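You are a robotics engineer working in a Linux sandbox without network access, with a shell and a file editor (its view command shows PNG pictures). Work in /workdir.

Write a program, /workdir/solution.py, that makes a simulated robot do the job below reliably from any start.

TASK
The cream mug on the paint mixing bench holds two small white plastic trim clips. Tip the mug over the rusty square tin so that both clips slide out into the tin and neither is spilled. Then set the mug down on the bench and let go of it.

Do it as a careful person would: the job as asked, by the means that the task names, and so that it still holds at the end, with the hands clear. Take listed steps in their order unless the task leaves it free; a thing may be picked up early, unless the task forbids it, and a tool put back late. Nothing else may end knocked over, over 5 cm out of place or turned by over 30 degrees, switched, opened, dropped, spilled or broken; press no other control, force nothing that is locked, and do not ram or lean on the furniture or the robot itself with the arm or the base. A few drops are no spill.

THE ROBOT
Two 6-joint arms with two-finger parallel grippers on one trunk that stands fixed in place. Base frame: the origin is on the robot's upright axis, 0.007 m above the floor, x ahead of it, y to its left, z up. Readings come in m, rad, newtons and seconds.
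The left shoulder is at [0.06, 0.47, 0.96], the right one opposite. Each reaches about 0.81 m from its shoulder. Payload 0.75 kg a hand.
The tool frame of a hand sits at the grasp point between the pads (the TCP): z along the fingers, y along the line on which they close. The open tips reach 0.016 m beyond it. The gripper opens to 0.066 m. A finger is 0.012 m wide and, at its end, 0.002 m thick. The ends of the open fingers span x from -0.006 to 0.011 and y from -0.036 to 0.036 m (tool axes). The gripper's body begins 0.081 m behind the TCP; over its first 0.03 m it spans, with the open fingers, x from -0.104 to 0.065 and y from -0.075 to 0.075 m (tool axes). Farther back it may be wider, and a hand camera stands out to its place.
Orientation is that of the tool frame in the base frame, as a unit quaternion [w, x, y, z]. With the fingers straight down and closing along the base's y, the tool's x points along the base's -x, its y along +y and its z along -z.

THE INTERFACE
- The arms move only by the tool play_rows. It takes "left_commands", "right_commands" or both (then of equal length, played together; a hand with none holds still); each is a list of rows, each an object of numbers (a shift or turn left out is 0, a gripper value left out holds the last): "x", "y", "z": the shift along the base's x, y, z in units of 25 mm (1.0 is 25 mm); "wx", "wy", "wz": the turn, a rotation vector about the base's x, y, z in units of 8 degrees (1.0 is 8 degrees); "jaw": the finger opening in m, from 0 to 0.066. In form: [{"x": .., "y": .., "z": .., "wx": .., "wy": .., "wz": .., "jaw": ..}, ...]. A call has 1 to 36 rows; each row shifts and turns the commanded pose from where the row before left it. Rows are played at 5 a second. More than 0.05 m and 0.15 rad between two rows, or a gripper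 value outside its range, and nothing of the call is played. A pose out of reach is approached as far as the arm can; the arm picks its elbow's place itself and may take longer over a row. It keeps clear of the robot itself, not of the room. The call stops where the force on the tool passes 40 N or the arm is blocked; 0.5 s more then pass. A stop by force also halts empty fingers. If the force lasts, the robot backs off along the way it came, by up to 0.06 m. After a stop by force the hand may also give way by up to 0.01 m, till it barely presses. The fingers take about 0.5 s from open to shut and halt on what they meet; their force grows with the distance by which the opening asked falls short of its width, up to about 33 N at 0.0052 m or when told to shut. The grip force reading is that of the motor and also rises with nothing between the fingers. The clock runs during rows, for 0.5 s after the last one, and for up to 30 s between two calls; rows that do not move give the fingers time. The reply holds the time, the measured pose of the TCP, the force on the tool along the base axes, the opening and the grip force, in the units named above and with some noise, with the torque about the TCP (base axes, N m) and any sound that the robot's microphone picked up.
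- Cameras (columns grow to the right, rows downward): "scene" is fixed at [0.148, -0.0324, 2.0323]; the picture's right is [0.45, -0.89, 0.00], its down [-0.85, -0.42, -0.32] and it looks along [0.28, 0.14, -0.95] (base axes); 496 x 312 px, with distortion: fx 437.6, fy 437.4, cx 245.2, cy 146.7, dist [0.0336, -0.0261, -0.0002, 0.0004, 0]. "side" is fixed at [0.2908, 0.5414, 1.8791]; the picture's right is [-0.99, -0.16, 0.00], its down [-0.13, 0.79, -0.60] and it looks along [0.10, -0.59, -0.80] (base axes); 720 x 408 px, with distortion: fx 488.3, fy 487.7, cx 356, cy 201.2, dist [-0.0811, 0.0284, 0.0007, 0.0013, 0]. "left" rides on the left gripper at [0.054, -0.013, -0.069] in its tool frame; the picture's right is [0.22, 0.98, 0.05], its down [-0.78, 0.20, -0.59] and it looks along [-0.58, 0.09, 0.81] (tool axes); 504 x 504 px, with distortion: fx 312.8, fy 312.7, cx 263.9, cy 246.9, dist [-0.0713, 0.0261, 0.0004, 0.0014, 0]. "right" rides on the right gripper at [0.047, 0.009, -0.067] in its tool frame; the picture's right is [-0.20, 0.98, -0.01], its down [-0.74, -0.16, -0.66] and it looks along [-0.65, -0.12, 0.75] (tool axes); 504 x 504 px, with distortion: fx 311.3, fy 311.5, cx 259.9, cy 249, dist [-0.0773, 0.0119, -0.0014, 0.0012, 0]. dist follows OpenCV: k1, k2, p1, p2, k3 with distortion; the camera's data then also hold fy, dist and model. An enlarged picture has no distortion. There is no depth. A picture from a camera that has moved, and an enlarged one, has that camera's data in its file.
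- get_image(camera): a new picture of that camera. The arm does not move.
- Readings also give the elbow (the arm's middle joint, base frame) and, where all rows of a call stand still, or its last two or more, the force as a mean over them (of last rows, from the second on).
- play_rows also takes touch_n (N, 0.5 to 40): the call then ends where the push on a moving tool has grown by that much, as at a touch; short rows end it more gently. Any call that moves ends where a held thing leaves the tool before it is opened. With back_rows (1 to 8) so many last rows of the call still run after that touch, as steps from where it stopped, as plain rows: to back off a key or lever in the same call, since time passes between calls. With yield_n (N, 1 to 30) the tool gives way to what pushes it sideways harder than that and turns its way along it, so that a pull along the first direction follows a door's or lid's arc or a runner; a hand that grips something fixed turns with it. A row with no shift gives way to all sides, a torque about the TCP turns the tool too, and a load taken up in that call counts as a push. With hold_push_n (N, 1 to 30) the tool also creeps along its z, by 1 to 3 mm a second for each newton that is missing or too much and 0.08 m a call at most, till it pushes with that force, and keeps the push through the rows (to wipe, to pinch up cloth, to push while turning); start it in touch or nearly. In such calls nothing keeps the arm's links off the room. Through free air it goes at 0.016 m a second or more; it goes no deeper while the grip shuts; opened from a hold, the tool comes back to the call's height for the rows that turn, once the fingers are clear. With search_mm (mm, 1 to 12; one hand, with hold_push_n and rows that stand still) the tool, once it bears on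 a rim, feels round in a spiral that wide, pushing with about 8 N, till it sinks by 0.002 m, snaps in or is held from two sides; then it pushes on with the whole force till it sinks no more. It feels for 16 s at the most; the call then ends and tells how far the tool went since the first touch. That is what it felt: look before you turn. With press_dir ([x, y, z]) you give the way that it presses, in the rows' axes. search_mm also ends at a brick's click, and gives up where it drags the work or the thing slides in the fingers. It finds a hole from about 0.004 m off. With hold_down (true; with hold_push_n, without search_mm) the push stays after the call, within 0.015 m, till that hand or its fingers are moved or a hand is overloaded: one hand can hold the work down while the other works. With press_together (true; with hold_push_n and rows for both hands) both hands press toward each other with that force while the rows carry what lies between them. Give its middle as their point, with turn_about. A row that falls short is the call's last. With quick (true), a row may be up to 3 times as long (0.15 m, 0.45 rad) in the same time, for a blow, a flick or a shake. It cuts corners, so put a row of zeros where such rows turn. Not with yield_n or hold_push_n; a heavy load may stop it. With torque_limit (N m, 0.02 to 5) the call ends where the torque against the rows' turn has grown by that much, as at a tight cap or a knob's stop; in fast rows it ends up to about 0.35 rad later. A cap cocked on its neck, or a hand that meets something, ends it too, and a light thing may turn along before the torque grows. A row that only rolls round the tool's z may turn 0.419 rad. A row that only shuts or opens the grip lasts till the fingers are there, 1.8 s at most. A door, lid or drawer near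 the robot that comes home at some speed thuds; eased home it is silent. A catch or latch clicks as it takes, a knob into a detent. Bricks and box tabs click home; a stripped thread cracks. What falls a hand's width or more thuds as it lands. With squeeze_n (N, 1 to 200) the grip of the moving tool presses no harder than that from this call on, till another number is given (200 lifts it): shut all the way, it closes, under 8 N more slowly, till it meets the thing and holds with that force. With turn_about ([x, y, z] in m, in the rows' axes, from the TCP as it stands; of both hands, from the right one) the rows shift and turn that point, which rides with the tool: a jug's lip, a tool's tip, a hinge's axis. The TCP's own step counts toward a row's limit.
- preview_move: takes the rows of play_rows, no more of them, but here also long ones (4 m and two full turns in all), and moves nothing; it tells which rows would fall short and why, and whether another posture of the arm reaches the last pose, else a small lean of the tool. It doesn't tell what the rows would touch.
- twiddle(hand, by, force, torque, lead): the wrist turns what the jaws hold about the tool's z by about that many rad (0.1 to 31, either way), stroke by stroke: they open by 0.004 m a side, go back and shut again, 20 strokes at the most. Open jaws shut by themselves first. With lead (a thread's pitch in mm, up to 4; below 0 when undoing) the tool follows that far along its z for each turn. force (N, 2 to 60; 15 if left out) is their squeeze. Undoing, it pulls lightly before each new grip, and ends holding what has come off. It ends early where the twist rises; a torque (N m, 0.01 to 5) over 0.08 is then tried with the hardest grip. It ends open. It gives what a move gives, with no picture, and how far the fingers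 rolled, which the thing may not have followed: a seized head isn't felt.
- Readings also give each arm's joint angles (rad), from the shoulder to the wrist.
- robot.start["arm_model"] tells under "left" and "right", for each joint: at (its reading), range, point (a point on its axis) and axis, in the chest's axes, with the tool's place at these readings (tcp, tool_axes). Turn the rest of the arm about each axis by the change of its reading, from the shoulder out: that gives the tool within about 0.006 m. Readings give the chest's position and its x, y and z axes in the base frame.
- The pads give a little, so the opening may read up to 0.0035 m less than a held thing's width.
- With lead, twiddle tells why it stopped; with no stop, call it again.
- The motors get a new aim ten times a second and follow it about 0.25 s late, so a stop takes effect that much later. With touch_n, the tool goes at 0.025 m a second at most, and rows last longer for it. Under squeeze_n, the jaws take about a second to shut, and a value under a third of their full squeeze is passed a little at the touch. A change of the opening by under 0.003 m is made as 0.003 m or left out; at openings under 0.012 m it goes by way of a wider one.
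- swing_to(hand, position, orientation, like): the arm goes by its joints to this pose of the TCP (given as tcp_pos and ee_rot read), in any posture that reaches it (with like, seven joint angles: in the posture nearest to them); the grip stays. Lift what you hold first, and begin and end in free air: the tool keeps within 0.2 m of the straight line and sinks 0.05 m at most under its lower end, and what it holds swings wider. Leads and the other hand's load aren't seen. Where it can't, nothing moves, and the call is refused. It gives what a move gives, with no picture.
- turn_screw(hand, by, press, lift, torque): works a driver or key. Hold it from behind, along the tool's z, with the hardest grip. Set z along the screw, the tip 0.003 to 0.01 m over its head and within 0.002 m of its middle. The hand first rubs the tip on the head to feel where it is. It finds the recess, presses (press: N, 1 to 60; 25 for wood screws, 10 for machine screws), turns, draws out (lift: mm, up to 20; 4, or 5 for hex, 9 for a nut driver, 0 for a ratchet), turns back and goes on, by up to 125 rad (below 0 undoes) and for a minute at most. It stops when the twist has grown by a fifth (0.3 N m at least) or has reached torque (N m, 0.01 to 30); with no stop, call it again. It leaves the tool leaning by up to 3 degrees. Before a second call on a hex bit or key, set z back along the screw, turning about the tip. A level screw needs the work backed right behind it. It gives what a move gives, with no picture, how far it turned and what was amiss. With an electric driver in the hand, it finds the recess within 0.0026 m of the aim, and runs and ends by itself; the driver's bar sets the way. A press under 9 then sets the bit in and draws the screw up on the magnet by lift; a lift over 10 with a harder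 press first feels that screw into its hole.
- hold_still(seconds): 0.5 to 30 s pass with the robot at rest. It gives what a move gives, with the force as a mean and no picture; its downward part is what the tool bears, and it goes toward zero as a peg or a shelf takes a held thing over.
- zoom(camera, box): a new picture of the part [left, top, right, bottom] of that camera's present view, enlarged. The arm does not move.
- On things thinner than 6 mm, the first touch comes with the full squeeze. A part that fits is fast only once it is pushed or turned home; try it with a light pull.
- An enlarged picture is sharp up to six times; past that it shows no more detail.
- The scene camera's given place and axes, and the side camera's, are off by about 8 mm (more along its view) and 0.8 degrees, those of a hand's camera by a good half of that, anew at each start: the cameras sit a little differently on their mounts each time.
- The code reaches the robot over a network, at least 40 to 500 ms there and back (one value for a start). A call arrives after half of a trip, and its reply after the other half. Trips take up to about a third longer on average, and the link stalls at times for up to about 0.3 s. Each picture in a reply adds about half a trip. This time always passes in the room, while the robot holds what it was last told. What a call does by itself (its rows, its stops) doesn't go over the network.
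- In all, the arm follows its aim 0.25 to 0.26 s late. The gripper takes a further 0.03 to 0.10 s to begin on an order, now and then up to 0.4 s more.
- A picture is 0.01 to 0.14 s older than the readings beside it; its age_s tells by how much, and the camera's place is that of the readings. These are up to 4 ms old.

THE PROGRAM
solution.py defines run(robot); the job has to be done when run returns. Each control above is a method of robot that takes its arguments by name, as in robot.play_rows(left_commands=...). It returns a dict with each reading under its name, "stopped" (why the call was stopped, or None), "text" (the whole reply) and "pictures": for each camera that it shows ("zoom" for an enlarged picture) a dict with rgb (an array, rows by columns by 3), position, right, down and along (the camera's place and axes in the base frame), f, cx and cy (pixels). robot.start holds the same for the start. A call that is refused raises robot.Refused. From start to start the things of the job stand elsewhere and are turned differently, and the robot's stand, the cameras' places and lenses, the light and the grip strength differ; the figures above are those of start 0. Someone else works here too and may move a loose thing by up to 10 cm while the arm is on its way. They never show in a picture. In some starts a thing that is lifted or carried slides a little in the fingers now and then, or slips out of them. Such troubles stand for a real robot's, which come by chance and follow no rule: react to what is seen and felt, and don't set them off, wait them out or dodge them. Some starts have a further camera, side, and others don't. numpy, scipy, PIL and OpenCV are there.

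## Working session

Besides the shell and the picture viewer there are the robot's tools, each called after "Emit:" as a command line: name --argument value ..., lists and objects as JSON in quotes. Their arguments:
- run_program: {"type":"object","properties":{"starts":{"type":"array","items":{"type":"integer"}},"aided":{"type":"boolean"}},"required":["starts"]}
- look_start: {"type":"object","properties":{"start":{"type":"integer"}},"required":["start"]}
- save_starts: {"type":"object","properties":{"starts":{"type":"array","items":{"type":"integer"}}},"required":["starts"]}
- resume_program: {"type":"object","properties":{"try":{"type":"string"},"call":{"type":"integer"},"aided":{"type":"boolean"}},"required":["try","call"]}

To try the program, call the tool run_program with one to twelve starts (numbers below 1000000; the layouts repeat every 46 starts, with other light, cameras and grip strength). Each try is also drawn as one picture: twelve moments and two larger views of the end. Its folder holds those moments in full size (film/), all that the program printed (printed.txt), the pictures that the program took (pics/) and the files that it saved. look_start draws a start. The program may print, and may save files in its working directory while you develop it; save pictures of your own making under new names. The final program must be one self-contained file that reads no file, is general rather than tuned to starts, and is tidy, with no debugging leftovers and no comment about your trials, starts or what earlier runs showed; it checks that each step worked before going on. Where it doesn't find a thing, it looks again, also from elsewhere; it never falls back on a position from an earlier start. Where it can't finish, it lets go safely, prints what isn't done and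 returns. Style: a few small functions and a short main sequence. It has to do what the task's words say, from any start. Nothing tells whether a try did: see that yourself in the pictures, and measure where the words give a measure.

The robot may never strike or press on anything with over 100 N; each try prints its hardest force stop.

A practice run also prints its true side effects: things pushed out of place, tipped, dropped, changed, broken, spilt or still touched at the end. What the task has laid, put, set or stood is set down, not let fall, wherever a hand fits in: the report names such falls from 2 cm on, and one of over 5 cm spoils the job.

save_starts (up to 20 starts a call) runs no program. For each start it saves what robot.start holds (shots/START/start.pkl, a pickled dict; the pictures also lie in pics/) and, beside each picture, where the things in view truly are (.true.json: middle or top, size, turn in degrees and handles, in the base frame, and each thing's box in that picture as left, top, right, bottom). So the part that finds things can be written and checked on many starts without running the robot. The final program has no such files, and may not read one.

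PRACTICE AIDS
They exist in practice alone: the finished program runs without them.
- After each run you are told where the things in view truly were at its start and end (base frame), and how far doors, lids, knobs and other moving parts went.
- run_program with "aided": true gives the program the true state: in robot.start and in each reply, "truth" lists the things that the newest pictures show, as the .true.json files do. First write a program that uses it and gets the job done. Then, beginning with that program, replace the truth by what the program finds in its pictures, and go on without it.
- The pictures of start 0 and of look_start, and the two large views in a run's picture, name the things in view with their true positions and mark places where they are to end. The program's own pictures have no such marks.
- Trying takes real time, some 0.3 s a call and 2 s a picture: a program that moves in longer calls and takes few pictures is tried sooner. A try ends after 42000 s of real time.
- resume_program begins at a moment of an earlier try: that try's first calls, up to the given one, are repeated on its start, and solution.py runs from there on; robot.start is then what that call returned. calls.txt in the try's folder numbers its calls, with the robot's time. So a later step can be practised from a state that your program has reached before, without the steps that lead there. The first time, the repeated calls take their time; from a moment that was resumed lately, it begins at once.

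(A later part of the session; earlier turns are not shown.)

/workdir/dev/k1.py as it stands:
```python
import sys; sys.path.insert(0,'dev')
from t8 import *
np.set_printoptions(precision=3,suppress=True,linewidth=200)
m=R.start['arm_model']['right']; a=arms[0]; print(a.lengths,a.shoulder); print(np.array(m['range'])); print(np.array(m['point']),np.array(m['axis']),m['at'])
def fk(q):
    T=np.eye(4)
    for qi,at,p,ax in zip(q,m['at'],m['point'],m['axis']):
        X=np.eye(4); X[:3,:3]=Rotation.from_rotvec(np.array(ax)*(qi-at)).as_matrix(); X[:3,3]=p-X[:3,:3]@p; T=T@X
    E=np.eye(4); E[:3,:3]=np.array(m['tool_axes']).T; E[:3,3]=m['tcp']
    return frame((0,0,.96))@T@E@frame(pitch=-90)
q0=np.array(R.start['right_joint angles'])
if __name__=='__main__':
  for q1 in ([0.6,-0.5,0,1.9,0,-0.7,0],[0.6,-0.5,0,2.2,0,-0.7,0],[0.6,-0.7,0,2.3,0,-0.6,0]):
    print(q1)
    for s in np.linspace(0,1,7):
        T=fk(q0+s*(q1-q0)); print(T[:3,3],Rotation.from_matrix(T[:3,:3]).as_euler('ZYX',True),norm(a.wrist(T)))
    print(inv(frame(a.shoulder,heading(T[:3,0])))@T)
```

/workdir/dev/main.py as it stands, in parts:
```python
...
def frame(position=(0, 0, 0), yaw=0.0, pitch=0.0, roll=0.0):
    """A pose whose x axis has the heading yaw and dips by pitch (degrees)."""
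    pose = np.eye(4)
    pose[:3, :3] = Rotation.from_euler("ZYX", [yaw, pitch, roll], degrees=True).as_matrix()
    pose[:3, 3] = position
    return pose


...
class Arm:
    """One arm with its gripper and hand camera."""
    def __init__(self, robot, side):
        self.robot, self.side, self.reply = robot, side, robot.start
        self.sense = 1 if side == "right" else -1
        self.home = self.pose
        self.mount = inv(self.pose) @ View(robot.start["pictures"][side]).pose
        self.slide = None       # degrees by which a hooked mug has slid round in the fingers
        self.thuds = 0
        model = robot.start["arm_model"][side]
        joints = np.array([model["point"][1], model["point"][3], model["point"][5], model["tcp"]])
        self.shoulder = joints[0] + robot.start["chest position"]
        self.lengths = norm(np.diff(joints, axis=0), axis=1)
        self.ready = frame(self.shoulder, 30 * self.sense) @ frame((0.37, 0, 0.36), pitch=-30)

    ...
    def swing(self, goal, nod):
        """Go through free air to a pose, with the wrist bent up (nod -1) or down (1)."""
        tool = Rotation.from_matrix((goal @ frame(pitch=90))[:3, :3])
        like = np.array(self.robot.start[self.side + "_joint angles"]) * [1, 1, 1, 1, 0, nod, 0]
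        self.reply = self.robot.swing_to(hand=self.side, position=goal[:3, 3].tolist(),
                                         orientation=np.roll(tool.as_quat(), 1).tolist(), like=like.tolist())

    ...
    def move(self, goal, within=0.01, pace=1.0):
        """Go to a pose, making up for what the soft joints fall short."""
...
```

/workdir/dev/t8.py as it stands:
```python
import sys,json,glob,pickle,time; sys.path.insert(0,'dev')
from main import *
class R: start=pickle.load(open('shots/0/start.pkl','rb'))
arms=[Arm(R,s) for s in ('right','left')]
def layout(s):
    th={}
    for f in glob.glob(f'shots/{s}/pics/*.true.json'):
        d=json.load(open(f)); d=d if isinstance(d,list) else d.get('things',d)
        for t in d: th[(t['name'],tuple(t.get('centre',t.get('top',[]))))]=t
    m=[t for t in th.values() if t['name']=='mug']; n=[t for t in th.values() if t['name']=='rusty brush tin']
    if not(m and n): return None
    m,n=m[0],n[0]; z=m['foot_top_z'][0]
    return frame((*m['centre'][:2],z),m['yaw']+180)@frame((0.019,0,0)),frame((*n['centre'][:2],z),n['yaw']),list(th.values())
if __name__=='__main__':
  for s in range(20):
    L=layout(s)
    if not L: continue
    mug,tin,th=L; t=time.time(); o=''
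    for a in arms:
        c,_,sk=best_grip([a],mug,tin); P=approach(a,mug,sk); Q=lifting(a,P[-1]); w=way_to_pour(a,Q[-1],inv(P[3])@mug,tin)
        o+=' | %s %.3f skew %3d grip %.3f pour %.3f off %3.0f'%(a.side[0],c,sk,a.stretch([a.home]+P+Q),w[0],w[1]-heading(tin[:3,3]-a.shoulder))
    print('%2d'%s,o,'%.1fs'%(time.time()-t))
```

```bash
cd /workdir && cat > dev/exp7.py <<'E'


def run(robot):
    np.set_printoptions(precision=0, suppress=True)
    for side in "left", "right":
      a = Arm(robot, side)
      def J(): return np.degrees(a.reply[side + "_joint angles"])[3:]
      for yaw, r, z, p, q in (30, .42, .19, 0, 0), (30, .42, .19, -5, -20), (20, .44, .22, -12, -12), (20, .44, .26, -5, -5), (20, .38, .2, 0, 0), (20, .46, .2, -3, -3), (20, .46, .2, -20, -20), (20, .5, .2, -6, -6), (20, .42, .3, 0, 0):
        goal = frame(a.shoulder, yaw * a.sense) @ frame((r, 0, z), pitch=p); t = a.reply["time"]; o = str((yaw, r, z, p, q))
        try:
            a.swing(goal, -1); o += " ok %s %.1f" % (J(), a.reply["time"] - t)
            a.move(frame((0.36, -0.1 * a.sense, 1.16), 50 * a.sense, -5)); a.move(goal @ frame(pitch=q - p), 0.02); t = a.reply["time"]
            for k in range(3):
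                try:
                    a.swing(a.home, 1); o += " back %.1f" % (a.reply["time"] - t); break
                except robot.Refused as e: o += " back refused"; a.move(goal)
        except robot.Refused as e: o += " refused"
        print(o)
E
cat dev/main.py dev/exp7.py > solution.py; cat > dev/k2.py <<'E'
import sys; sys.path.insert(0,'dev')
from k1 import *
from scipy.optimize import least_squares
for yaw,r,z,p in [(30, .37, .36, -30),(30, .37, .30, -20), (30, .42, .30, -10), (30, .42, .22, -5), (45, .42, .18, -5), (30, .36, .22, -15), (30, .48, .26, -20),(30, .42, .19, 0), (20, .44, .22, -12), (20, .44, .26, -5), (20, .38, .2, 0), (20, .46, .2, -3), (20, .46, .2, -20), (20, .5, .2, -6), (20, .42, .3, 0)]:
    g=frame(a.shoulder,yaw)@frame((r,0,z),pitch=p)
    q=least_squares(lambda q:(fk(q)-g)[:3].ravel(),[0.6,-0.5,0,2.2,0,-0.7,0]).x
    P=np.array([fk(q0+s*(q-q0))[:3,3] for s in np.linspace(0,1,21)]); L=np.linspace(P[0],P[-1],21)
    print((yaw,r,z,p),np.degrees(q)[[1,3,5]].round(),'dev %.3f sink %.3f'%(norm(P-L,axis=1).max(),min(P[0,2],P[-1,2])-P[:,2].min()))
E
python3 dev/k2.py | tail -15
```

```text
(30, 0.37, 0.36, -30) [-31. 126. -35.] dev 0.115 sink 0.010
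(30, 0.37, 0.3, -20) [-33. 133. -30.] dev 0.102 sink 0.017
(30, 0.42, 0.3, -10) [-25. 121. -16.] dev 0.089 sink 0.014
(30, 0.42, 0.22, -5) [-23. 132. -24.] dev 0.090 sink 0.036
(45, 0.42, 0.18, -5) [-20. 137. -33.] dev 0.113 sink 0.037
(30, 0.36, 0.22, -15) [-32. 145. -38.] dev 0.104 sink 0.039
(30, 0.48, 0.26, -20) [ -8. 121. -42.] dev 0.116 sink 0.029
(30, 0.42, 0.19, 0) [-22. 134. -21.] dev 0.086 sink 0.038
(20, 0.44, 0.22, -12) [-16. 131. -37.] dev 0.098 sink 0.040
(20, 0.44, 0.26, -5) [-21. 122. -16.] dev 0.079 sink 0.022
(20, 0.38, 0.2, 0) [-32. 138. -17.] dev 0.073 sink 0.040
(20, 0.46, 0.2, -3) [-14. 127. -26.] dev 0.084 sink 0.043
(20, 0.46, 0.2, -20) [ -6. 131. -55.] dev 0.121 sink 0.052
(20, 0.5, 0.2, -6) [ -6. 120. -31.] dev 0.090 sink 0.043
(20, 0.42, 0.3, 0) [-26. 115.   1.] dev 0.066 sink 0.009
```

Emit:
run_program --starts '[4]' --aided true

```text
start 4: the program ran to its end; ended at 186 s after 62 calls; force stops 0; side effects: none; picture: runs/020_start4/film.png
truly, at the start (base frame, m): 
truly, at the end (base frame, m): 
(30, 0.42, 0.19, 0, 0) ok [134.  -1. -21.   1.] 3.5 back 3.6
(30, 0.42, 0.19, -5, -20) ok [136.  -1. -30.   0.] 3.8 back 4.3
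(20, 0.44, 0.22, -12, -12) refused
(20, 0.44, 0.26, -5, -5) ok [122.  -2. -15.   2.] 4.1 back 3.5
(20, 0.38, 0.2, 0, 0) ok [138.   0. -16.  -0.] 3.5 back 3.5
(20, 0.46, 0.2, -3, -3) ok [127.  -1. -25.   1.] 3.8 back 3.8
(20, 0.46, 0.2, -20, -20) refused
(20, 0.5, 0.2, -6, -6) ok [120.   1. -30.  -1.] 4.2 back 3.8
(20, 0.42, 0.3, 0, 0) ok [115.  -1.   2.   1.] 3.2 back 3.2
(30, 0.42, 0.19, 0, 0) ok [134.  -1. -21.   0.] 96.5 back 3.7
(30, 0.42, 0.19, -5, -20) ok [136.  -0. -30.   0.] 3.8 back 4.3
(20, 0.44, 0.22, -12, -12) refused
(20, 0.44, 0.26, -5, -5) ok [122.  -0. -16.   0.] 4.0 back 3.5
(20, 0.38, 0.2, 0, 0) ok [138.  -2. -16.   2.] 3.5 back 3.6
(20, 0.46, 0.2, -3, -3) ok [127.  -0. -25.   0.] 3.7 back 3.7
(20, 0.46, 0.2, -20, -20) refused
(20, 0.5, 0.2, -6, -6) ok [120.   1. -30.  -0.] 4.3 back 3.8
(20, 0.42, 0.3, 0, 0) ok [115.  -3.   1.   3.] 3.1 back 3.2
```

```bash
cd /workdir && sed -i 's/frame((0.37, 0, 0.36), pitch=-30)/frame((0.42, 0, 0.18), pitch=-3)/' dev/main.py && python3 dev/t11.py | cut -c1-200; cat dev/main.py dev/dbg.py > solution.py
```

```text
 0 r 9.022  76| l 1.028 -76| right skew 0 0.018 spot [-0.06  0.01] turn 45 lit 0.000 tin 0.154 then left -69 0.012 pour 0.005 off 16 land turn 21 0.007 2.6s
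 1 r 0.017  62| l inf -62| right skew 62 pour 0.007 off -24 land turn -26 0.007 0.3s
 2 r inf  62| l 0.090 -62| left skew -12 0.013 spot [0. 0.] turn 15 lit 0.000 tin 0.338 then left -69 0.015 pour 0.006 off 0 land turn 20 0.019 0.6s
 3[[0.69, -0.24]] r 0.320  62| l 2.721 -90| right skew 0 0.025 spot [-0.06 -0.02] turn 0 lit 0.000 tin 0.162 then right 69 0.053 pour 0.046 off 0 land turn -22 0.007 8.9s

 5 r 0.017  76| l 1.066 -83| right skew 76 pour 0.006 off -32 land turn -13 0.008 0.3s
 6 r 9.017  69| l 0.728 -76| right skew 0 0.007 spot [-0.06  0.03] turn 30 lit 0.000 tin 0.247 then left -69 0.020 pour 0.010 off 0 land turn 23 0.135 3.1s
 7 r 0.014  69| l 0.548 -83| right skew 69 pour 0.007 off -32 land turn -19 0.007 0.4s
 8 r 9.019  69| l 0.454 -62| right skew 0 0.007 spot [-0.03  0.  ] turn 15 lit 0.000 tin 0.236 then left -76 0.023 pour 0.008 off 0 land turn 9 0.127 0.8s
 9 r 0.020  76| l 1.003 -69| right skew 76 pour 0.008 off -16 land turn -9 0.007 0.3s
10 r 0.017  69| l 0.986 -90| right skew 69 pour 0.010 off -8 land turn -3 0.007 0.4s
11 r 0.014  69| l 0.441 -76| right skew 69 pour 0.007 off -24 land turn -18 0.007 0.4s
12 r 9.018  69| l 0.017 -69| left skew -69 pour 0.007 off 0 land turn 20 0.061 0.4s
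13 r inf  62| l 0.413 -62| left skew -12 0.013 spot [-0.06  0.  ] turn -0 lit 0.000 tin 0.205 then left -69 0.014 pour 0.007 off 24 land turn 21 0.008 2.7s
14 r 0.014  69| l 0.698 -69| right skew 69 pour 0.008 off -16 land turn -22 0.008 0.4s
15[[0.66, -0.25]] r 1.109  76| l 9.084 -76| right skew 0 0.010 spot [-0.1   0.07] turn -15 lit 0.000 tin 0.261 then left -62 0.022 pour 0.008 off 0 land turn 25 0.149 8.0s
16 r 0.152  69| l 1.805 -62| right skew 69 pour 0.143 off -8 land turn -6 0.008 7.9s
17 r 0.035  69| l 0.589 -90| right skew 69 pour 0.028 off 0 land turn -20 0.007 0.4s
18 r 0.014  69| l 1.253 -83| right skew 69 pour 0.007 off -24 land turn -21 0.007 0.4s
19 r 9.024  76| l 0.995 -62| right skew 12 0.013 spot [-0.06 -0.02] turn 30 lit 0.000 tin 0.168 then left -62 0.017 pour 0.006 off 8 land turn 31 0.007 3.1s
```

Emit:
run_program --starts '[0,9,12,16]' --aided true

```text
start 0: the program ran to its end; ended at 225 s after 151 calls; force stops 0; side effects: none; picture: runs/021_start0/film.png
truly, at the start (base frame, m): mug middle [0.481, 0.006, 0.92], turned 174.0 degrees; rusty brush tin middle [0.477, 0.16, 0.935], turned -106.0 degrees; trim clip middle [0.511, 0.002, 0.889], turned -96.0 degrees; masking tape roll middle [0.334, 0.512, 0.885], turned -90.0 degrees; spray gun cup middle [0.332, 0.666, 0.93], turned -104.0 degrees; masking tape roll middle [0.395, 0.32, 0.885], turned -140.0 degrees; spray gun cup middle [0.471, 0.661, 0.93], turned -105.0 degrees; gun washer start button middle [0.572, 0.698, 0.943], slid to -0.0 (shut 0.0, open 0.004); engine enamel tin middle [0.346, 0.811, 0.922], turned -105.0 degrees; mixing cup middle [0.6, -0.283, 0.928], turned -92.0 degrees; stirring stick middle [0.33, -0.148, 0.877], turned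 -86.0 degrees; mixing bench middle drawer middle [0.421, 0.503, 0.733], slid to 0.0268 (shut 0.0, open 0.336)
truly, at the end (base frame, m): mug middle [0.471, -0.021, 0.92], turned -141.0 degrees; rusty brush tin middle [0.477, 0.16, 0.935], turned -106.0 degrees; trim clip middle [0.466, 0.137, 0.882], turned 75.0 degrees; trim clip middle [0.511, 0.188, 0.882], turned 125.0 degrees; masking tape roll middle [0.334, 0.512, 0.885], turned -90.0 degrees; spray gun cup middle [0.332, 0.666, 0.93], turned -104.0 degrees; masking tape roll middle [0.395, 0.32, 0.885], turned -140.0 degrees; spray gun cup middle [0.471, 0.661, 0.93], turned -105.0 degrees; gun washer start button middle [0.572, 0.698, 0.943], slid to -0.0 (shut 0.0, open 0.004); engine enamel tin middle [0.346, 0.811, 0.922], turned -105.0 degrees; mixing cup middle [0.6, -0.283, 0.928], turned -92.0 degrees; stirring stick middle [0.33, -0.148, 0.877], turned -86.0 degrees; mixing bench middle drawer middle [0.421, 0.503, 0.733], slid to 0.0268 (shut 0.0, open 0.336)
truly, parts that move: gun washer start button slides from 0 (shut) to 4 (open) mm: -0 at the start, -0 to -0 on the way, -0 at the end; mixing bench middle drawer slides from 0 (shut) to 336 (open) mm: 26.8 at the start, 26.8 to 26.8 on the way, 26.8 at the end; mixing bench right drawer slides from 0 (shut) to 336 (open) mm: 0 at the start, 0 to 0 on the way, 0 at the end; kitchen scale tare button slides from 0 (shut) to 2 (open) mm: -0 at the start, -0 to -0 on the way, -0 at the end
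The mug has been emptied over the tin and stands on the bench.

start 9: the program ran to its end; ended at 147 s after 115 calls; force stops 0; side effects: none; picture: runs/021_start9/film.png
truly, at the start (base frame, m): mug middle [0.455, -0.114, 0.936], turned 164.0 degrees; rusty brush tin middle [0.46, 0.053, 0.951], turned -110.0 degrees; trim clip middle [0.459, -0.115, 0.904], turned -106.0 degrees; trim clip middle [0.484, -0.122, 0.904], turned -106.0 degrees; masking tape roll middle [0.333, 0.462, 0.901], turned -91.0 degrees; spray gun cup middle [0.334, 0.617, 0.946], turned -105.0 degrees; masking tape roll middle [0.331, 0.292, 0.901], turned -103.0 degrees; spray gun cup middle [0.473, 0.609, 0.946], turned -106.0 degrees; stirring stick middle [0.345, -0.25, 0.892], turned -94.0 degrees; engine enamel tin middle [0.351, 0.761, 0.937], turned -107.0 degrees; gun washer start button middle [0.575, 0.643, 0.958], slid to -0.0 (shut 0.0, open 0.004); mixing cup middle [0.602, -0.327, 0.944], turned -131.0 degrees; mixing bench middle drawer middle [0.446, 0.45, 0.749], slid to 0.0 (shut 0.0, open 0.336)
truly, at the end (base frame, m): mug middle [0.461, -0.088, 0.936], turned 154.0 degrees; rusty brush tin middle [0.46, 0.053, 0.951], turned -110.0 degrees; trim clip middle [0.41, 0.056, 0.897], turned 99.0 degrees; trim clip middle [0.447, 0.038, 0.897], turned 100.0 degrees; masking tape roll middle [0.333, 0.462, 0.901], turned -91.0 degrees; spray gun cup middle [0.334, 0.617, 0.946], turned -105.0 degrees; masking tape roll middle [0.331, 0.292, 0.901], turned -103.0 degrees; spray gun cup middle [0.473, 0.609, 0.946], turned -106.0 degrees; stirring stick middle [0.345, -0.25, 0.892], turned -94.0 degrees; engine enamel tin middle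 [0.351, 0.761, 0.937], turned -107.0 degrees; gun washer start button middle [0.575, 0.643, 0.958], slid to -0.0 (shut 0.0, open 0.004); mixing cup middle [0.602, -0.327, 0.944], turned -131.0 degrees; mixing bench middle drawer middle [0.446, 0.45, 0.749], slid to 0.0 (shut 0.0, open 0.336)
truly, parts that move: gun washer start button slides from 0 (shut) to 4 (open) mm: -0 at the start, -0 to -0 on the way, -0 at the end; mixing bench middle drawer slides from 0 (shut) to 336 (open) mm: 0 at the start, 0 to 0 on the way, 0 at the end; mixing bench right drawer slides from 0 (shut) to 336 (open) mm: 0 at the start, 0 to 0 on the way, 0 at the end; kitchen scale tare button slides from 0 (shut) to 2 (open) mm: -0 at the start, -0 to -0 on the way, -0 at the end
Trouble: the mug is not where it was
The mug has been emptied over the tin and stands on the bench.

start 12: the program ran to its end; ended at 124 s after 77 calls; force stops 0; side effects: none; picture: runs/021_start12/film.png
truly, at the start (base frame, m): mug middle [0.468, -0.112, 0.928], turned 175.0 degrees; rusty brush tin middle [0.563, 0.181, 0.943], turned 93.0 degrees; masking tape roll middle [0.364, 0.532, 0.933], turned 106.0 degrees; masking tape roll middle [0.405, 0.342, 0.933], turned -55.0 degrees; spray gun cup middle [0.351, 0.685, 0.938], turned -100.0 degrees; spray gun cup middle [0.49, 0.691, 0.938], turned -101.0 degrees; stirring stick middle [0.432, -0.254, 0.884], turned -57.0 degrees; engine enamel tin middle [0.355, 0.831, 0.929], turned -101.0 degrees; gun washer start button middle [0.588, 0.735, 0.95], slid to -0.0 (shut 0.0, open 0.004)
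truly, at the end (base frame, m): mug middle [0.463, -0.154, 0.928], turned 159.0 degrees; rusty brush tin middle [0.563, 0.181, 0.943], turned 93.0 degrees; trim clip middle [0.606, 0.228, 0.889], turned -94.0 degrees; masking tape roll middle [0.364, 0.532, 0.933], turned 106.0 degrees; masking tape roll middle [0.405, 0.342, 0.933], turned -55.0 degrees; spray gun cup middle [0.351, 0.685, 0.938], turned -100.0 degrees; spray gun cup middle [0.49, 0.691, 0.938], turned -101.0 degrees; stirring stick middle [0.432, -0.254, 0.884], turned -57.0 degrees; engine enamel tin middle [0.355, 0.831, 0.929], turned -101.0 degrees; gun washer start button middle [0.588, 0.735, 0.95], slid to -0.0 (shut 0.0, open 0.004)
truly, parts that move: gun washer start button slides from 0 (shut) to 4 (open) mm: -0 at the start, -0 to -0 on the way, -0 at the end; kitchen scale tare button slides from 0 (shut) to 2 (open) mm: -0 at the start, -0 to -0 on the way, -0 at the end; mixing bench right drawer slides from 0 (shut) to 336 (open) mm: 0 at the start, 0 to 0 on the way, 0 at the end
The mug has been emptied over the tin and stands on the bench.

start 16: the program ran to its end; ended at 557 s after 357 calls; force stops 0; side effects: none; picture: runs/021_start16/film.png
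truly, at the start (base frame, m): mug middle [0.593, -0.093, 0.934], turned 166.0 degrees; rusty brush tin middle [0.545, 0.06, 0.949], turned 165.0 degrees; trim clip middle [0.597, -0.094, 0.902], turned -104.0 degrees; trim clip middle [0.623, -0.1, 0.902], turned -104.0 degrees; masking tape roll middle [0.406, 0.516, 0.94], turned -77.0 degrees; masking tape roll middle [0.411, 0.345, 0.94], turned -11.0 degrees; spray gun cup middle [0.401, 0.67, 0.944], turned -103.0 degrees; spray gun cup middle [0.541, 0.668, 0.944], turned -104.0 degrees; stirring stick middle [0.523, -0.284, 0.891], turned -62.0 degrees; engine enamel tin middle [0.413, 0.815, 0.936], turned -104.0 degrees
truly, at the end (base frame, m): mug middle [0.476, -0.096, 0.934], turned -132.0 degrees; rusty brush tin middle [0.534, 0.078, 0.949], turned 165.0 degrees; trim clip middle [0.508, 0.109, 0.895], turned 111.0 degrees; trim clip middle [0.536, 0.029, 0.897], turned 165.0 degrees; masking tape roll middle [0.406, 0.516, 0.94], turned -77.0 degrees; masking tape roll middle [0.411, 0.345, 0.94], turned -11.0 degrees; spray gun cup middle [0.401, 0.67, 0.944], turned -103.0 degrees; spray gun cup middle [0.541, 0.668, 0.944], turned -104.0 degrees; stirring stick middle [0.523, -0.284, 0.891], turned -62.0 degrees; engine enamel tin middle [0.413, 0.815, 0.936], turned -104.0 degrees; mixing bench middle drawer middle [0.481, 0.508, 0.747], slid to 0.0385 (shut 0.0, open 0.336)
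truly, parts that move: mixing bench right drawer slides from 0 (shut) to 336 (open) mm: 0 at the start, 0 to 0 on the way, 0 at the end; kitchen scale tare button slides from 0 (shut) to 2 (open) mm: -0 at the start, -0 to -0 on the way, -0 at the end; mixing bench middle drawer slides from 0 (shut) to 336 (open) mm: 38.5 at the start, 38.5 to 38.5 on the way, 38.5 at the end
Trouble: the tin is out of this arm's reach
Trouble: the mug is not where it was
Trouble: the tin is out of this arm's reach
The mug has been emptied over the tin and stands on the bench.
```

```bash
cd /workdir && python3 dev/g.py 021; for s in 0 9 12 16; do echo $s; grep -B2 -A1 -h "let_go" runs/021_start$s/log.txt | cut -c1-140; done
```

```text
021_start0  <.46> rGRIP9.8/32 shift_mug rGRIP0.0/22 <.47> <.46> lGRIP9.2/33 aim[.49 T11/11 ypr -87,3,-1 w7.3/26] <.48> {T110 -11,-7,43} !! {T125 -32,-7,38} {T140 -42,-10,42} {T155 -47,-2,53} lan[.54 T15/5 ypr -90,6,-10 w7.0/26] lGRIP0.0/25 <.47> 
     OK / 
021_start12  <.19> <.47> lGRIP10.1/24 aim[.57 T11/11 ypr -93,3,10 w7.2/33] <.47> {T106 -1,-18,43} ! {T122 -28,-19,39} ! {T136 -37,-22,44} {T152 -46,-12,56} lan[.39 T17/22 ypr -88,-6,17 w4.7/33] lGRIP0.0/24 <.48> 
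     OK / 
021_start16  <.41> rGRIP9.5/20 lan[.48 T17/19 ypr 92,-8,-18 w5.9/27] rGRIP0.0/20 <.39> <.39> <.39> <.39> rGRIP9.2/27 lan[.51 T8/7 ypr 89,-4,-10 w7.0/22] rGRIP0.0/20 <.38> <.38> rGRIP10.4/25 shift_mug rGRIP0.0/19 <.38> <.39> rGRIP9.8/26 shift_mug rGRIP0.0/19 <.39> <.38> lGRIP9.5/27 aim[.47 T20/21 ypr -96,-6,20 w5.9/27] <.44> {T103 20,-16,46} ! {T122 -8,-18,42} {T135 -17,-18,52} {T149 -31,-15,54} pou[.30 T149/149 ypr -90,-7,22 w5.0/27] aim[.44 T15/23 ypr -92,-8,16 w5.0/27] <.44> {T111 9,-20,57} {T125 -15,-22,54} {T142 -25,-12,52} {T165 -37,-17,76} pou[.30 T173/165 ypr -88,-1,29 w4.2/28] lan[.47 T13/26 ypr -88,-8,13 w3.9/27] lGRIP0.0/21 <.38> 
     Trouble: the tin is out of this arm's reach / Trouble: the mug is not where it was / Trouble: the tin is out of this arm's reach / OK / 
021_start9  <.36> <.36> <.36> rGRIP8.8/16 aim[.54 T13/9 ypr 89,1,-13 w7.3/23] <.40> aim[.54 T23/7 ypr 87,4,-23 w7.3/24] <.18> aim[.54 T7/7 ypr 89,2,-3 w7.3/24] <.43> aim[.59 T14/10 ypr 91,-0,-11 w7.3/24] <.38> <.36> aim[.55 T16/7 ypr 84,-1,-17 w7.3/24] <.38> aim[.54 T18/7 ypr 86,-0,-19 w7.3/24] <.38> {T108 4,-1,36} !! {T123 -6,0,37} {T137 -20,-10,47} lan[.50 T10/17 ypr 92,-0,-10 w6.6/25] rGRIP0.0/17 <.36> 
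     Trouble: the mug is not where it was / OK / 
0
63.2 r shift_mug 3 418.4 -33.9 929.2 37.8 18.3 2.8 w 9.5/31 F 7 e0.006 j35,-32,-22 ([0.449, -0.005, 0.92], -143.0, 0) 
65.5 r jaw 8 419.2 -34.9 926.0 37.7 18.6 2.9 w 24.4/0 F 6 e0.006 j36,-32,-22 ([0.449, -0.005, 0.92], -143.0, 0) 
66.6 r let_go 2 417.6 -39.1 913.7 36.7 22.8 -0.7 w 24.4/0 F 8 e0.007 j41,-29,-30 ([0.449, -0.005, 0.92], -143.0, 0) 
68.0 r let_go 3 418.2 -38.2 914.2 36.4 24.2 -1.1 w 24.4/0 F 10 e0.007 j44,-27,-34 ([0.449, -0.005, 0.92], -143.0, 0) 
69.3 r let_go 3 420.1 -35.8 926.1 36.4 24.2 -1.1 w 24.4/0 F 10 e0.008 j48,-25,-37 ([0.449, -0.005, 0.92], -143.0, 0) 
71.6 r jaw 8 419.7 -34.7 926.3 36.8 24.2 -1.0 w 34.2/0 F 8 e0.008 j47,-25,-37 ([0.449, -0.005, 0.92], -143.0, 0) 
73.1 r let_go 4 398.6 -53.3 944.4 36.5 21.6 0.0 w 34.2/0 F 16 e0.007 j45,-29,-33 ([0.449, -0.005, 0.92], -143.0, 0) 
74.2 r let_go 2 393.7 -57.2 940.0 36.5 21.5 0.1 w 34.2/0 F 16 e0.007 j44,-30,-31 ([0.449, -0.005, 0.92], -143.0, 0) 
76.6 r jaw 8 392.9 -56.8 940.1 36.3 21.4 0.5 w 50.4/0 F 12 e0.006 j45,-31,-31 ([0.449, -0.005, 0.92], -143.0, 0) 
78.6 r let_go 6 352.8 -86.9 966.1 36.6 21.7 -0.2 w 50.4/0 F 15 e0.006 j51,-31,-37 ([0.449, -0.005, 0.92], -143.0, 0) 
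81.1 r jaw 8 350.1 -85.9 965.5 37.3 21.6 -0.4 w 0.0/22 F 15 e0.006 j50,-31,-36 ([0.449, -0.005, 0.92], -143.0, 0) 
--
184.6 l sink 1 459.4 -84.0 943.1 -29.0 14.4 -9.1 w 7.0/26 F 22 e0.006 j74,-35,-52 ([0.464, -0.026, 0.93], -107.0, 16) 
186.9 l jaw 8 459.7 -83.5 935.3 -28.9 15.1 -9.3 w 23.2/0 F 18 e0.006 j74,-34,-51 ([0.471, -0.022, 0.928], -113.0, 13) 
188.6 l let_go 5 452.8 -60.3 914.4 -23.4 22.4 -0.8 w 23.5/0 F 18 e0.005 j88,-37,-69 ([0.478, -0.019, 0.922], -150.0, 6) 
190.1 l let_go 4 447.7 -57.2 913.6 -21.8 23.5 0.8 w 24.1/0 F 13 e0.005 j92,-39,-73 ([0.473, -0.017, 0.922], -153.0, 7) 
191.6 l let_go 4 434.5 -65.7 916.9 -21.7 25.3 -1.6 w 24.4/0 F 18 e0.005 j97,-40,-75 ([0.46, -0.024, 0.92], -148.0, 0) 
193.1 l let_go 4 436.2 -71.8 917.9 -25.2 22.6 0.2 w 24.4/0 F 11 e0.005 j90,-37,-71 ([0.46, -0.025, 0.92], -146.0, 0) 
194.5 l let_go 3 437.5 -68.9 914.6 -25.3 23.4 0.9 w 24.1/0 F 22 e0.006 j90,-36,-72 ([0.461, -0.024, 0.92], -146.0, 0) 
195.8 l let_go 3 441.5 -65.0 921.0 -25.0 24.0 1.2 w 24.1/0 F 13 e0.006 j92,-36,-75 ([0.466, -0.022, 0.922], -145.0, 2) 
198.3 l jaw 8 441.7 -65.2 922.8 -25.2 23.9 1.3 w 33.9/0 F 8 e0.006 j92,-36,-75 ([0.471, -0.021, 0.92], -142.0, 0) 
199.8 l let_go 4 417.4 -55.1 945.0 -25.0 21.5 -0.1 w 33.9/0 F 20 e0.005 j88,-39,-69 ([0.471, -0.021, 0.92], -141.0, 0) 
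200.9 l let_go 2 411.7 -54.3 941.5 -25.0 21.4 -0.2 w 33.9/0 F 19 e0.005 j87,-39,-67 ([0.471, -0.021, 0.92], -141.0, 0) 
203.3 l jaw 8 411.0 -53.5 940.3 -25.0 21.6 -0.3 w 49.8/0 F 19 e0.005 j87,-39,-67 ([0.471, -0.021, 0.92], -141.0, 0) 
205.2 l let_go 6 363.9 -32.8 967.6 -24.9 21.4 -0.1 w 49.8/0 F 18 e0.005 j88,-43,-66 ([0.471, -0.021, 0.92], -141.0, 0) 
206.3 l let_go 2 362.7 -31.0 964.3 -25.0 21.4 -0.4 w 49.8/0 F 16 e0.005 j87,-43,-64 ([0.471, -0.021, 0.92], -141.0, 0) 
208.6 l jaw 8 362.7 -30.6 963.9 -24.9 21.4 -0.1 w 0.0/25 F 10 e0.005 j87,-43,-65 ([0.471, -0.021, 0.92], -141.0, 0) 
9
118.2 r sink 1 418.1 -76.6 961.3 76.9 15.8 -10.3 w 6.6/24 F 11 e0.004 j-67,-46,34 ([0.459, -0.086, 0.947], 167.0, 27) 
120.5 r jaw 8 416.8 -75.9 958.2 77.3 16.2 -9.7 w 24.1/0 F 10 e0.004 j-68,-46,34 ([0.461, -0.09, 0.938], 151.0, 2) 
122.1 r let_go 5 414.2 -101.2 939.0 75.6 22.6 0.8 w 24.1/0 F 16 e0.005 j-73,-42,48 ([0.461, -0.088, 0.936], 154.0, 0) 
123.3 r let_go 3 413.2 -104.6 950.2 75.6 22.6 0.8 w 24.1/0 F 16 e0.005 j-75,-42,51 ([0.461, -0.088, 0.936], 154.0, 0) 
125.4 r jaw 8 413.6 -104.9 950.0 75.4 22.7 1.1 w 34.3/0 F 15 e0.005 j-75,-42,51 ([0.461, -0.088, 0.936], 154.0, 0) 
126.8 r let_go 4 406.1 -134.1 964.5 74.5 22.1 -0.3 w 34.3/0 F 16 e0.005 j-77,-44,50 ([0.461, -0.088, 0.936], 154.0, 0) 
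128.9 r jaw 8 405.6 -134.7 965.3 74.6 22.0 -0.4 w 50.4/0 F 17 e0.005 j-77,-44,50 ([0.461, -0.088, 0.936], 154.0, 0) 
130.7 r let_go 6 392.1 -185.6 986.9 74.5 21.7 -0.5 w 50.4/0 F 15 e0.004 j-85,-49,54 ([0.461, -0.088, 0.936], 154.0, 0) 
133.1 r jaw 8 391.1 -186.8 987.6 75.0 21.5 0.1 w 0.0/17 F 13 e0.004 j-85,-50,54 ([0.461, -0.088, 0.936], 154.0, 0) 
12
85.2 l sink 1 423.6 -167.0 935.3 -82.5 16.3 16.2 w 4.7/34 F 19 e0.060 j-89,-28,64 ([0.468, -0.141, 0.939], -170.0, 25) 
88.7 l jaw 8 422.2 -167.6 934.3 -82.7 16.2 16.2 w 24.5/0 F 8 e0.059 j-89,-28,63 ([0.473, -0.144, 0.932], -167.0, 6) 
90.8 l let_go 7 417.7 -140.6 914.7 -80.4 22.7 -0.1 w 24.5/0 F 21 e0.020 j-93,-25,82 ([0.458, -0.148, 0.93], 164.0, 14) 
92.2 l let_go 3 422.8 -135.4 922.2 -79.8 23.4 -0.3 w 24.5/1 F 17 e0.019 j-97,-25,86 ([0.466, -0.154, 0.928], 155.0, 0) 
93.3 l let_go 2 421.4 -135.4 923.0 -79.7 23.9 -0.8 w 24.5/1 F 7 e0.019 j-99,-25,89 ([0.465, -0.153, 0.928], 155.0, 0) 
94.4 l let_go 2 418.0 -138.3 924.9 -80.0 24.2 -0.8 w 24.5/1 F 8 e0.021 j-100,-25,90 ([0.463, -0.154, 0.928], 158.0, 0) 
96.7 l jaw 8 416.5 -140.0 926.6 -80.1 24.0 -1.0 w 33.5/0 F 9 e0.022 j-100,-25,90 ([0.463, -0.154, 0.928], 159.0, 0) 
98.4 l let_go 4 413.5 -111.5 948.2 -79.6 21.8 0.8 w 33.5/0 F 23 e0.008 j-89,-26,76 ([0.463, -0.154, 0.928], 159.0, 0) 
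99.5 l let_go 2 414.3 -107.4 943.4 -79.7 21.6 0.8 w 33.5/0 F 21 e0.007 j-86,-27,73 ([0.463, -0.154, 0.928], 159.0, 0) 
101.8 l jaw 8 413.8 -107.0 942.6 -79.8 21.3 0.8 w 49.7/0 F 21 e0.007 j-85,-27,72 ([0.463, -0.154, 0.928], 159.0, 0) 
103.7 l let_go 6 404.4 -55.3 967.8 -79.6 21.9 -0.1 w 49.7/0 F 20 e0.007 j-83,-30,69 ([0.463, -0.154, 0.928], 159.0, 0) 
106.0 l jaw 8 404.0 -54.7 967.4 -79.8 22.2 -0.0 w 0.0/24 F 15 e0.007 j-83,-30,69 ([0.463, -0.154, 0.928], 159.0, 0) 
16
64.7 r sink 1 553.5 -26.3 940.1 72.0 16.0 -17.4 w 5.9/27 F 12 e0.005 j-80,-40,45 ([0.601, -0.063, 0.944], 159.0, 25) 
67.0 r jaw 8 553.6 -26.3 939.7 72.0 15.8 -17.8 w 24.4/0 F 9 e0.005 j-79,-40,45 ([0.607, -0.067, 0.943], 158.0, 18) 
69.2 r let_go 7 544.3 -54.0 925.3 70.4 22.3 -0.2 w 24.9/1 F 19 e0.005 j-85,-37,66 ([0.595, -0.074, 0.936], -174.0, 9) 
70.5 r let_go 3 542.1 -55.8 926.3 70.7 23.2 1.2 w 24.6/0 F 20 e0.005 j-87,-37,69 ([0.593, -0.074, 0.936], -172.0, 8) 
71.8 r let_go 3 540.5 -57.1 931.8 70.8 23.8 1.7 w 24.6/0 F 9 e0.005 j-90,-37,72 ([0.593, -0.073, 0.934], -170.0, 0) 
72.9 r let_go 2 543.1 -55.0 937.4 70.7 23.8 1.8 w 24.4/0 F 9 e0.005 j-91,-37,74 ([0.594, -0.072, 0.936], -171.0, 2) 
75.3 r jaw 8 543.0 -54.7 937.6 70.8 24.0 1.7 w 32.5/0 F 8 e0.005 j-92,-37,74 ([0.595, -0.071, 0.936], -171.0, 2) 
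76.8 r let_go 4 535.7 -80.0 954.1 69.9 21.6 -0.4 w 32.5/0 F 21 e0.005 j-86,-39,66 ([0.593, -0.07, 0.934], -173.0, 0) 
77.9 r let_go 2 532.4 -84.1 950.4 69.8 21.4 -0.4 w 32.5/0 F 20 e0.005 j-85,-39,64 ([0.593, -0.07, 0.934], -173.0, 0) 
80.2 r jaw 8 532.2 -84.4 950.8 69.7 21.3 -0.4 w 50.4/0 F 20 e0.005 j-84,-39,63 ([0.593, -0.07, 0.934], -173.0, 0) 
82.2 r let_go 6 515.6 -134.5 974.1 70.0 21.9 0.2 w 50.4/0 F 16 e0.005 j-88,-43,65 ([0.593, -0.07, 0.934], -173.0, 0) 
84.5 r jaw 8 514.7 -135.5 974.7 70.2 21.9 0.0 w 0.0/20 F 13 e0.005 j-88,-43,65 ([0.593, -0.07, 0.934], -173.0, 0) 
--
201.3 r sink 1 531.1 -31.1 940.9 97.2 16.2 -9.8 w 7.0/22 F 5 e0.039 j-100,-67,65 ([0.589, -0.043, 0.942], -174.0, 20) 
203.6 r jaw 8 530.0 -29.6 939.6 97.3 16.3 -10.0 w 23.5/0 F 5 e0.039 j-100,-66,65 ([0.593, -0.047, 0.938], 171.0, 5) 
205.3 r let_go 5 533.0 -56.6 922.0 95.4 22.0 0.4 w 23.8/1 F 24 e0.018 j-104,-64,75 ([0.583, -0.05, 0.936], -149.0, 16) 
206.7 r let_go 3 532.5 -60.0 922.1 95.8 22.7 2.6 w 23.8/0 F 9 e0.018 j-105,-65,77 ([0.581, -0.052, 0.936], -146.0, 17) 
208.0 r let_go 3 534.3 -60.0 935.9 95.8 22.7 2.8 w 23.5/0 F 8 e0.023 j-107,-66,80 ([0.586, -0.046, 0.934], -143.0, 0) 
210.3 r jaw 8 534.4 -60.1 936.5 95.9 22.8 2.8 w 33.6/0 F 8 e0.023 j-107,-66,80 ([0.586, -0.046, 0.934], -143.0, 0) 
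211.9 r let_go 4 539.6 -88.5 952.5 95.1 21.9 -0.3 w 33.6/0 F 26 e0.010 j-106,-68,76 ([0.586, -0.046, 0.934], -143.0, 0) 
214.2 r jaw 8 538.5 -89.6 952.3 95.1 21.8 -0.4 w 49.6/0 F 16 e0.008 j-106,-68,75 ([0.586, -0.046, 0.934], -143.0, 0) 
216.1 r let_go 6 544.3 -142.4 975.5 94.4 21.3 -0.3 w 49.6/0 F 24 e0.003 j-107,-73,74 ([0.586, -0.046, 0.934], -143.0, 0) 
218.8 r jaw 8 542.7 -143.6 975.5 94.7 21.6 -0.1 w 0.0/20 F 8 e0.003 j-107,-73,74 ([0.586, -0.046, 0.934], -143.0, 0) 
--
290.8 r shift_mug 6 463.5 -101.2 934.8 25.2 21.8 -3.8 w 8.1/27 F 12 e0.006 j51,-31,-40 ([0.498, -0.089, 0.936], -152.0, 22) 
293.1 r jaw 8 464.1 -99.7 941.3 25.5 20.7 -3.4 w 24.4/0 F 8 e0.006 j50,-32,-40 ([0.512, -0.082, 0.934], -152.0, 0) 
294.2 r let_go 2 462.4 -98.7 943.3 26.5 21.7 -0.3 w 24.4/0 F 12 e0.007 j50,-30,-37 ([0.512, -0.082, 0.934], -152.0, 0) 
296.5 r jaw 8 462.3 -98.6 943.4 26.5 21.7 -0.3 w 32.5/0 F 12 e0.007 j50,-30,-37 ([0.512, -0.082, 0.934], -152.0, 0) 
298.0 r let_go 4 435.4 -113.4 957.8 26.9 21.8 0.5 w 32.5/0 F 17 e0.007 j52,-30,-38 ([0.512, -0.082, 0.934], -152.0, 0) 
300.4 r jaw 8 433.9 -113.1 957.6 27.2 21.7 0.4 w 50.4/0 F 14 e0.007 j52,-30,-38 ([0.512, -0.082, 0.934], -152.0, 0) 
302.3 r let_go 6 387.7 -138.6 979.8 26.9 21.8 0.5 w 50.4/0 F 16 e0.006 j60,-32,-43 ([0.512, -0.082, 0.934], -152.0, 0) 
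305.6 r jaw 8 386.4 -138.0 980.2 26.9 21.7 0.2 w 0.0/19 F 14 e0.006 j60,-33,-43 ([0.512, -0.082, 0.934], -152.0, 0) 
--
359.3 r shift_mug 2 431.2 -84.9 953.9 29.4 19.5 -4.0 w 9.8/25 F 9 e0.006 j48,-32,-39 ([0.471, -0.073, 0.94], -154.0, 7) 
361.8 r jaw 8 430.4 -86.3 952.8 29.0 19.5 -4.0 w 23.8/0 F 4 e0.006 j49,-33,-39 ([0.467, -0.075, 0.934], -154.0, 0) 
362.9 r let_go 2 429.5 -83.9 947.9 31.3 21.1 0.1 w 23.8/0 F 3 e0.007 j46,-30,-33 ([0.467, -0.075, 0.934], -154.0, 0) 
364.1 r let_go 2 430.8 -83.3 946.5 31.8 20.9 0.5 w 23.8/0 F 7 e0.007 j44,-30,-31 ([0.467, -0.075, 0.934], -154.0, 0) 
366.4 r jaw 8 431.5 -83.7 946.1 31.5 20.5 0.6 w 33.9/0 F 5 e0.007 j44,-31,-31 ([0.467, -0.075, 0.934], -154.0, 0) 
367.9 r let_go 4 406.2 -101.9 938.1 30.4 23.8 -0.9 w 33.9/0 F 17 e0.007 j50,-31,-36 ([0.467, -0.075, 0.934], -154.0, 0) 
369.4 r let_go 4 402.3 -103.7 947.8 30.3 24.5 -1.4 w 33.9/0 F 11 e0.007 j54,-29,-41 ([0.467, -0.075, 0.934], -154.0, 0) 
370.5 r let_go 2 402.7 -101.0 954.0 30.4 24.4 -1.3 w 33.9/0 F 10 e0.007 j57,-28,-43 ([0.467, -0.075, 0.934], -154.0, 0) 
372.9 r jaw 8 402.1 -99.8 954.3 30.3 24.6 -1.1 w 49.8/0 F 10 e0.007 j57,-28,-43 ([0.467, -0.075, 0.934], -154.0, 0) 
374.8 r let_go 6 360.7 -125.8 983.2 30.8 21.0 -0.1 w 49.8/0 F 15 e0.006 j58,-33,-42 ([0.467, -0.075, 0.934], -154.0, 0) 
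376.0 r let_go 2 357.0 -129.0 980.0 31.1 20.4 0.4 w 49.8/0 F 10 e0.006 j56,-34,-39 ([0.467, -0.075, 0.934], -154.0, 0) 
378.5 r jaw 8 356.9 -129.1 980.0 31.0 20.5 0.4 w 0.0/19 F 9 e0.006 j56,-34,-39 ([0.467, -0.075, 0.934], -154.0, 0) 
--
518.8 l sink 1 451.9 -172.1 953.3 -42.1 16.2 11.8 w 3.9/27 F 14 e0.134 j98,-21,-104 ([0.482, -0.104, 0.948], -127.0, 27) 
521.3 l jaw 8 450.4 -173.8 953.8 -42.4 16.0 12.1 w 24.1/0 F 23 e0.136 j98,-21,-104 ([0.486, -0.102, 0.948], -137.0, 28) 
523.2 l let_go 6 436.4 -153.2 933.4 -39.0 22.0 2.5 w 24.4/0 F 24 e0.051 j104,-25,-98 ([0.473, -0.088, 0.937], -144.0, 4) 
524.5 l let_go 3 434.2 -151.0 933.9 -38.6 22.9 1.9 w 24.6/1 F 24 e0.049 j106,-26,-98 ([0.471, -0.087, 0.937], -146.0, 4) 
525.7 l let_go 2 429.9 -151.2 933.6 -38.3 23.7 2.3 w 24.6/0 F 7 e0.049 j108,-27,-101 ([0.467, -0.088, 0.937], -147.0, 4) 
526.8 l let_go 2 425.0 -156.4 940.1 -39.0 24.1 1.4 w 24.4/0 F 8 e0.059 j112,-27,-104 ([0.468, -0.099, 0.934], -133.0, 0) 
528.0 l let_go 2 427.6 -155.5 941.2 -39.0 24.3 1.6 w 24.1/0 F 10 e0.063 j113,-27,-105 ([0.471, -0.098, 0.934], -132.0, 0) 
530.2 l jaw 8 429.1 -155.2 942.9 -39.3 24.3 1.4 w 33.9/0 F 7 e0.063 j114,-27,-106 ([0.477, -0.097, 0.934], -131.0, 0) 
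531.8 l let_go 4 411.8 -134.2 962.9 -39.6 21.3 -0.4 w 33.9/0 F 24 e0.008 j97,-25,-87 ([0.476, -0.096, 0.934], -132.0, 0) 
532.9 l let_go 2 405.7 -132.8 956.0 -39.7 21.3 -0.5 w 33.9/0 F 25 e0.008 j94,-25,-83 ([0.476, -0.096, 0.934], -132.0, 0) 
535.2 l jaw 8 405.6 -132.4 956.2 -39.8 21.3 -0.7 w 50.1/0 F 24 e0.008 j93,-26,-82 ([0.476, -0.096, 0.934], -132.0, 0) 
537.1 l let_go 6 366.6 -100.4 982.4 -40.1 21.6 -0.1 w 50.1/0 F 21 e0.007 j89,-28,-77 ([0.476, -0.096, 0.934], -132.0, 0) 
539.6 l jaw 8 366.1 -100.2 982.5 -39.9 21.5 -0.0 w 0.0/21 F 16 e0.007 j89,-28,-77 ([0.476, -0.096, 0.934], -132.0, 0) 
```

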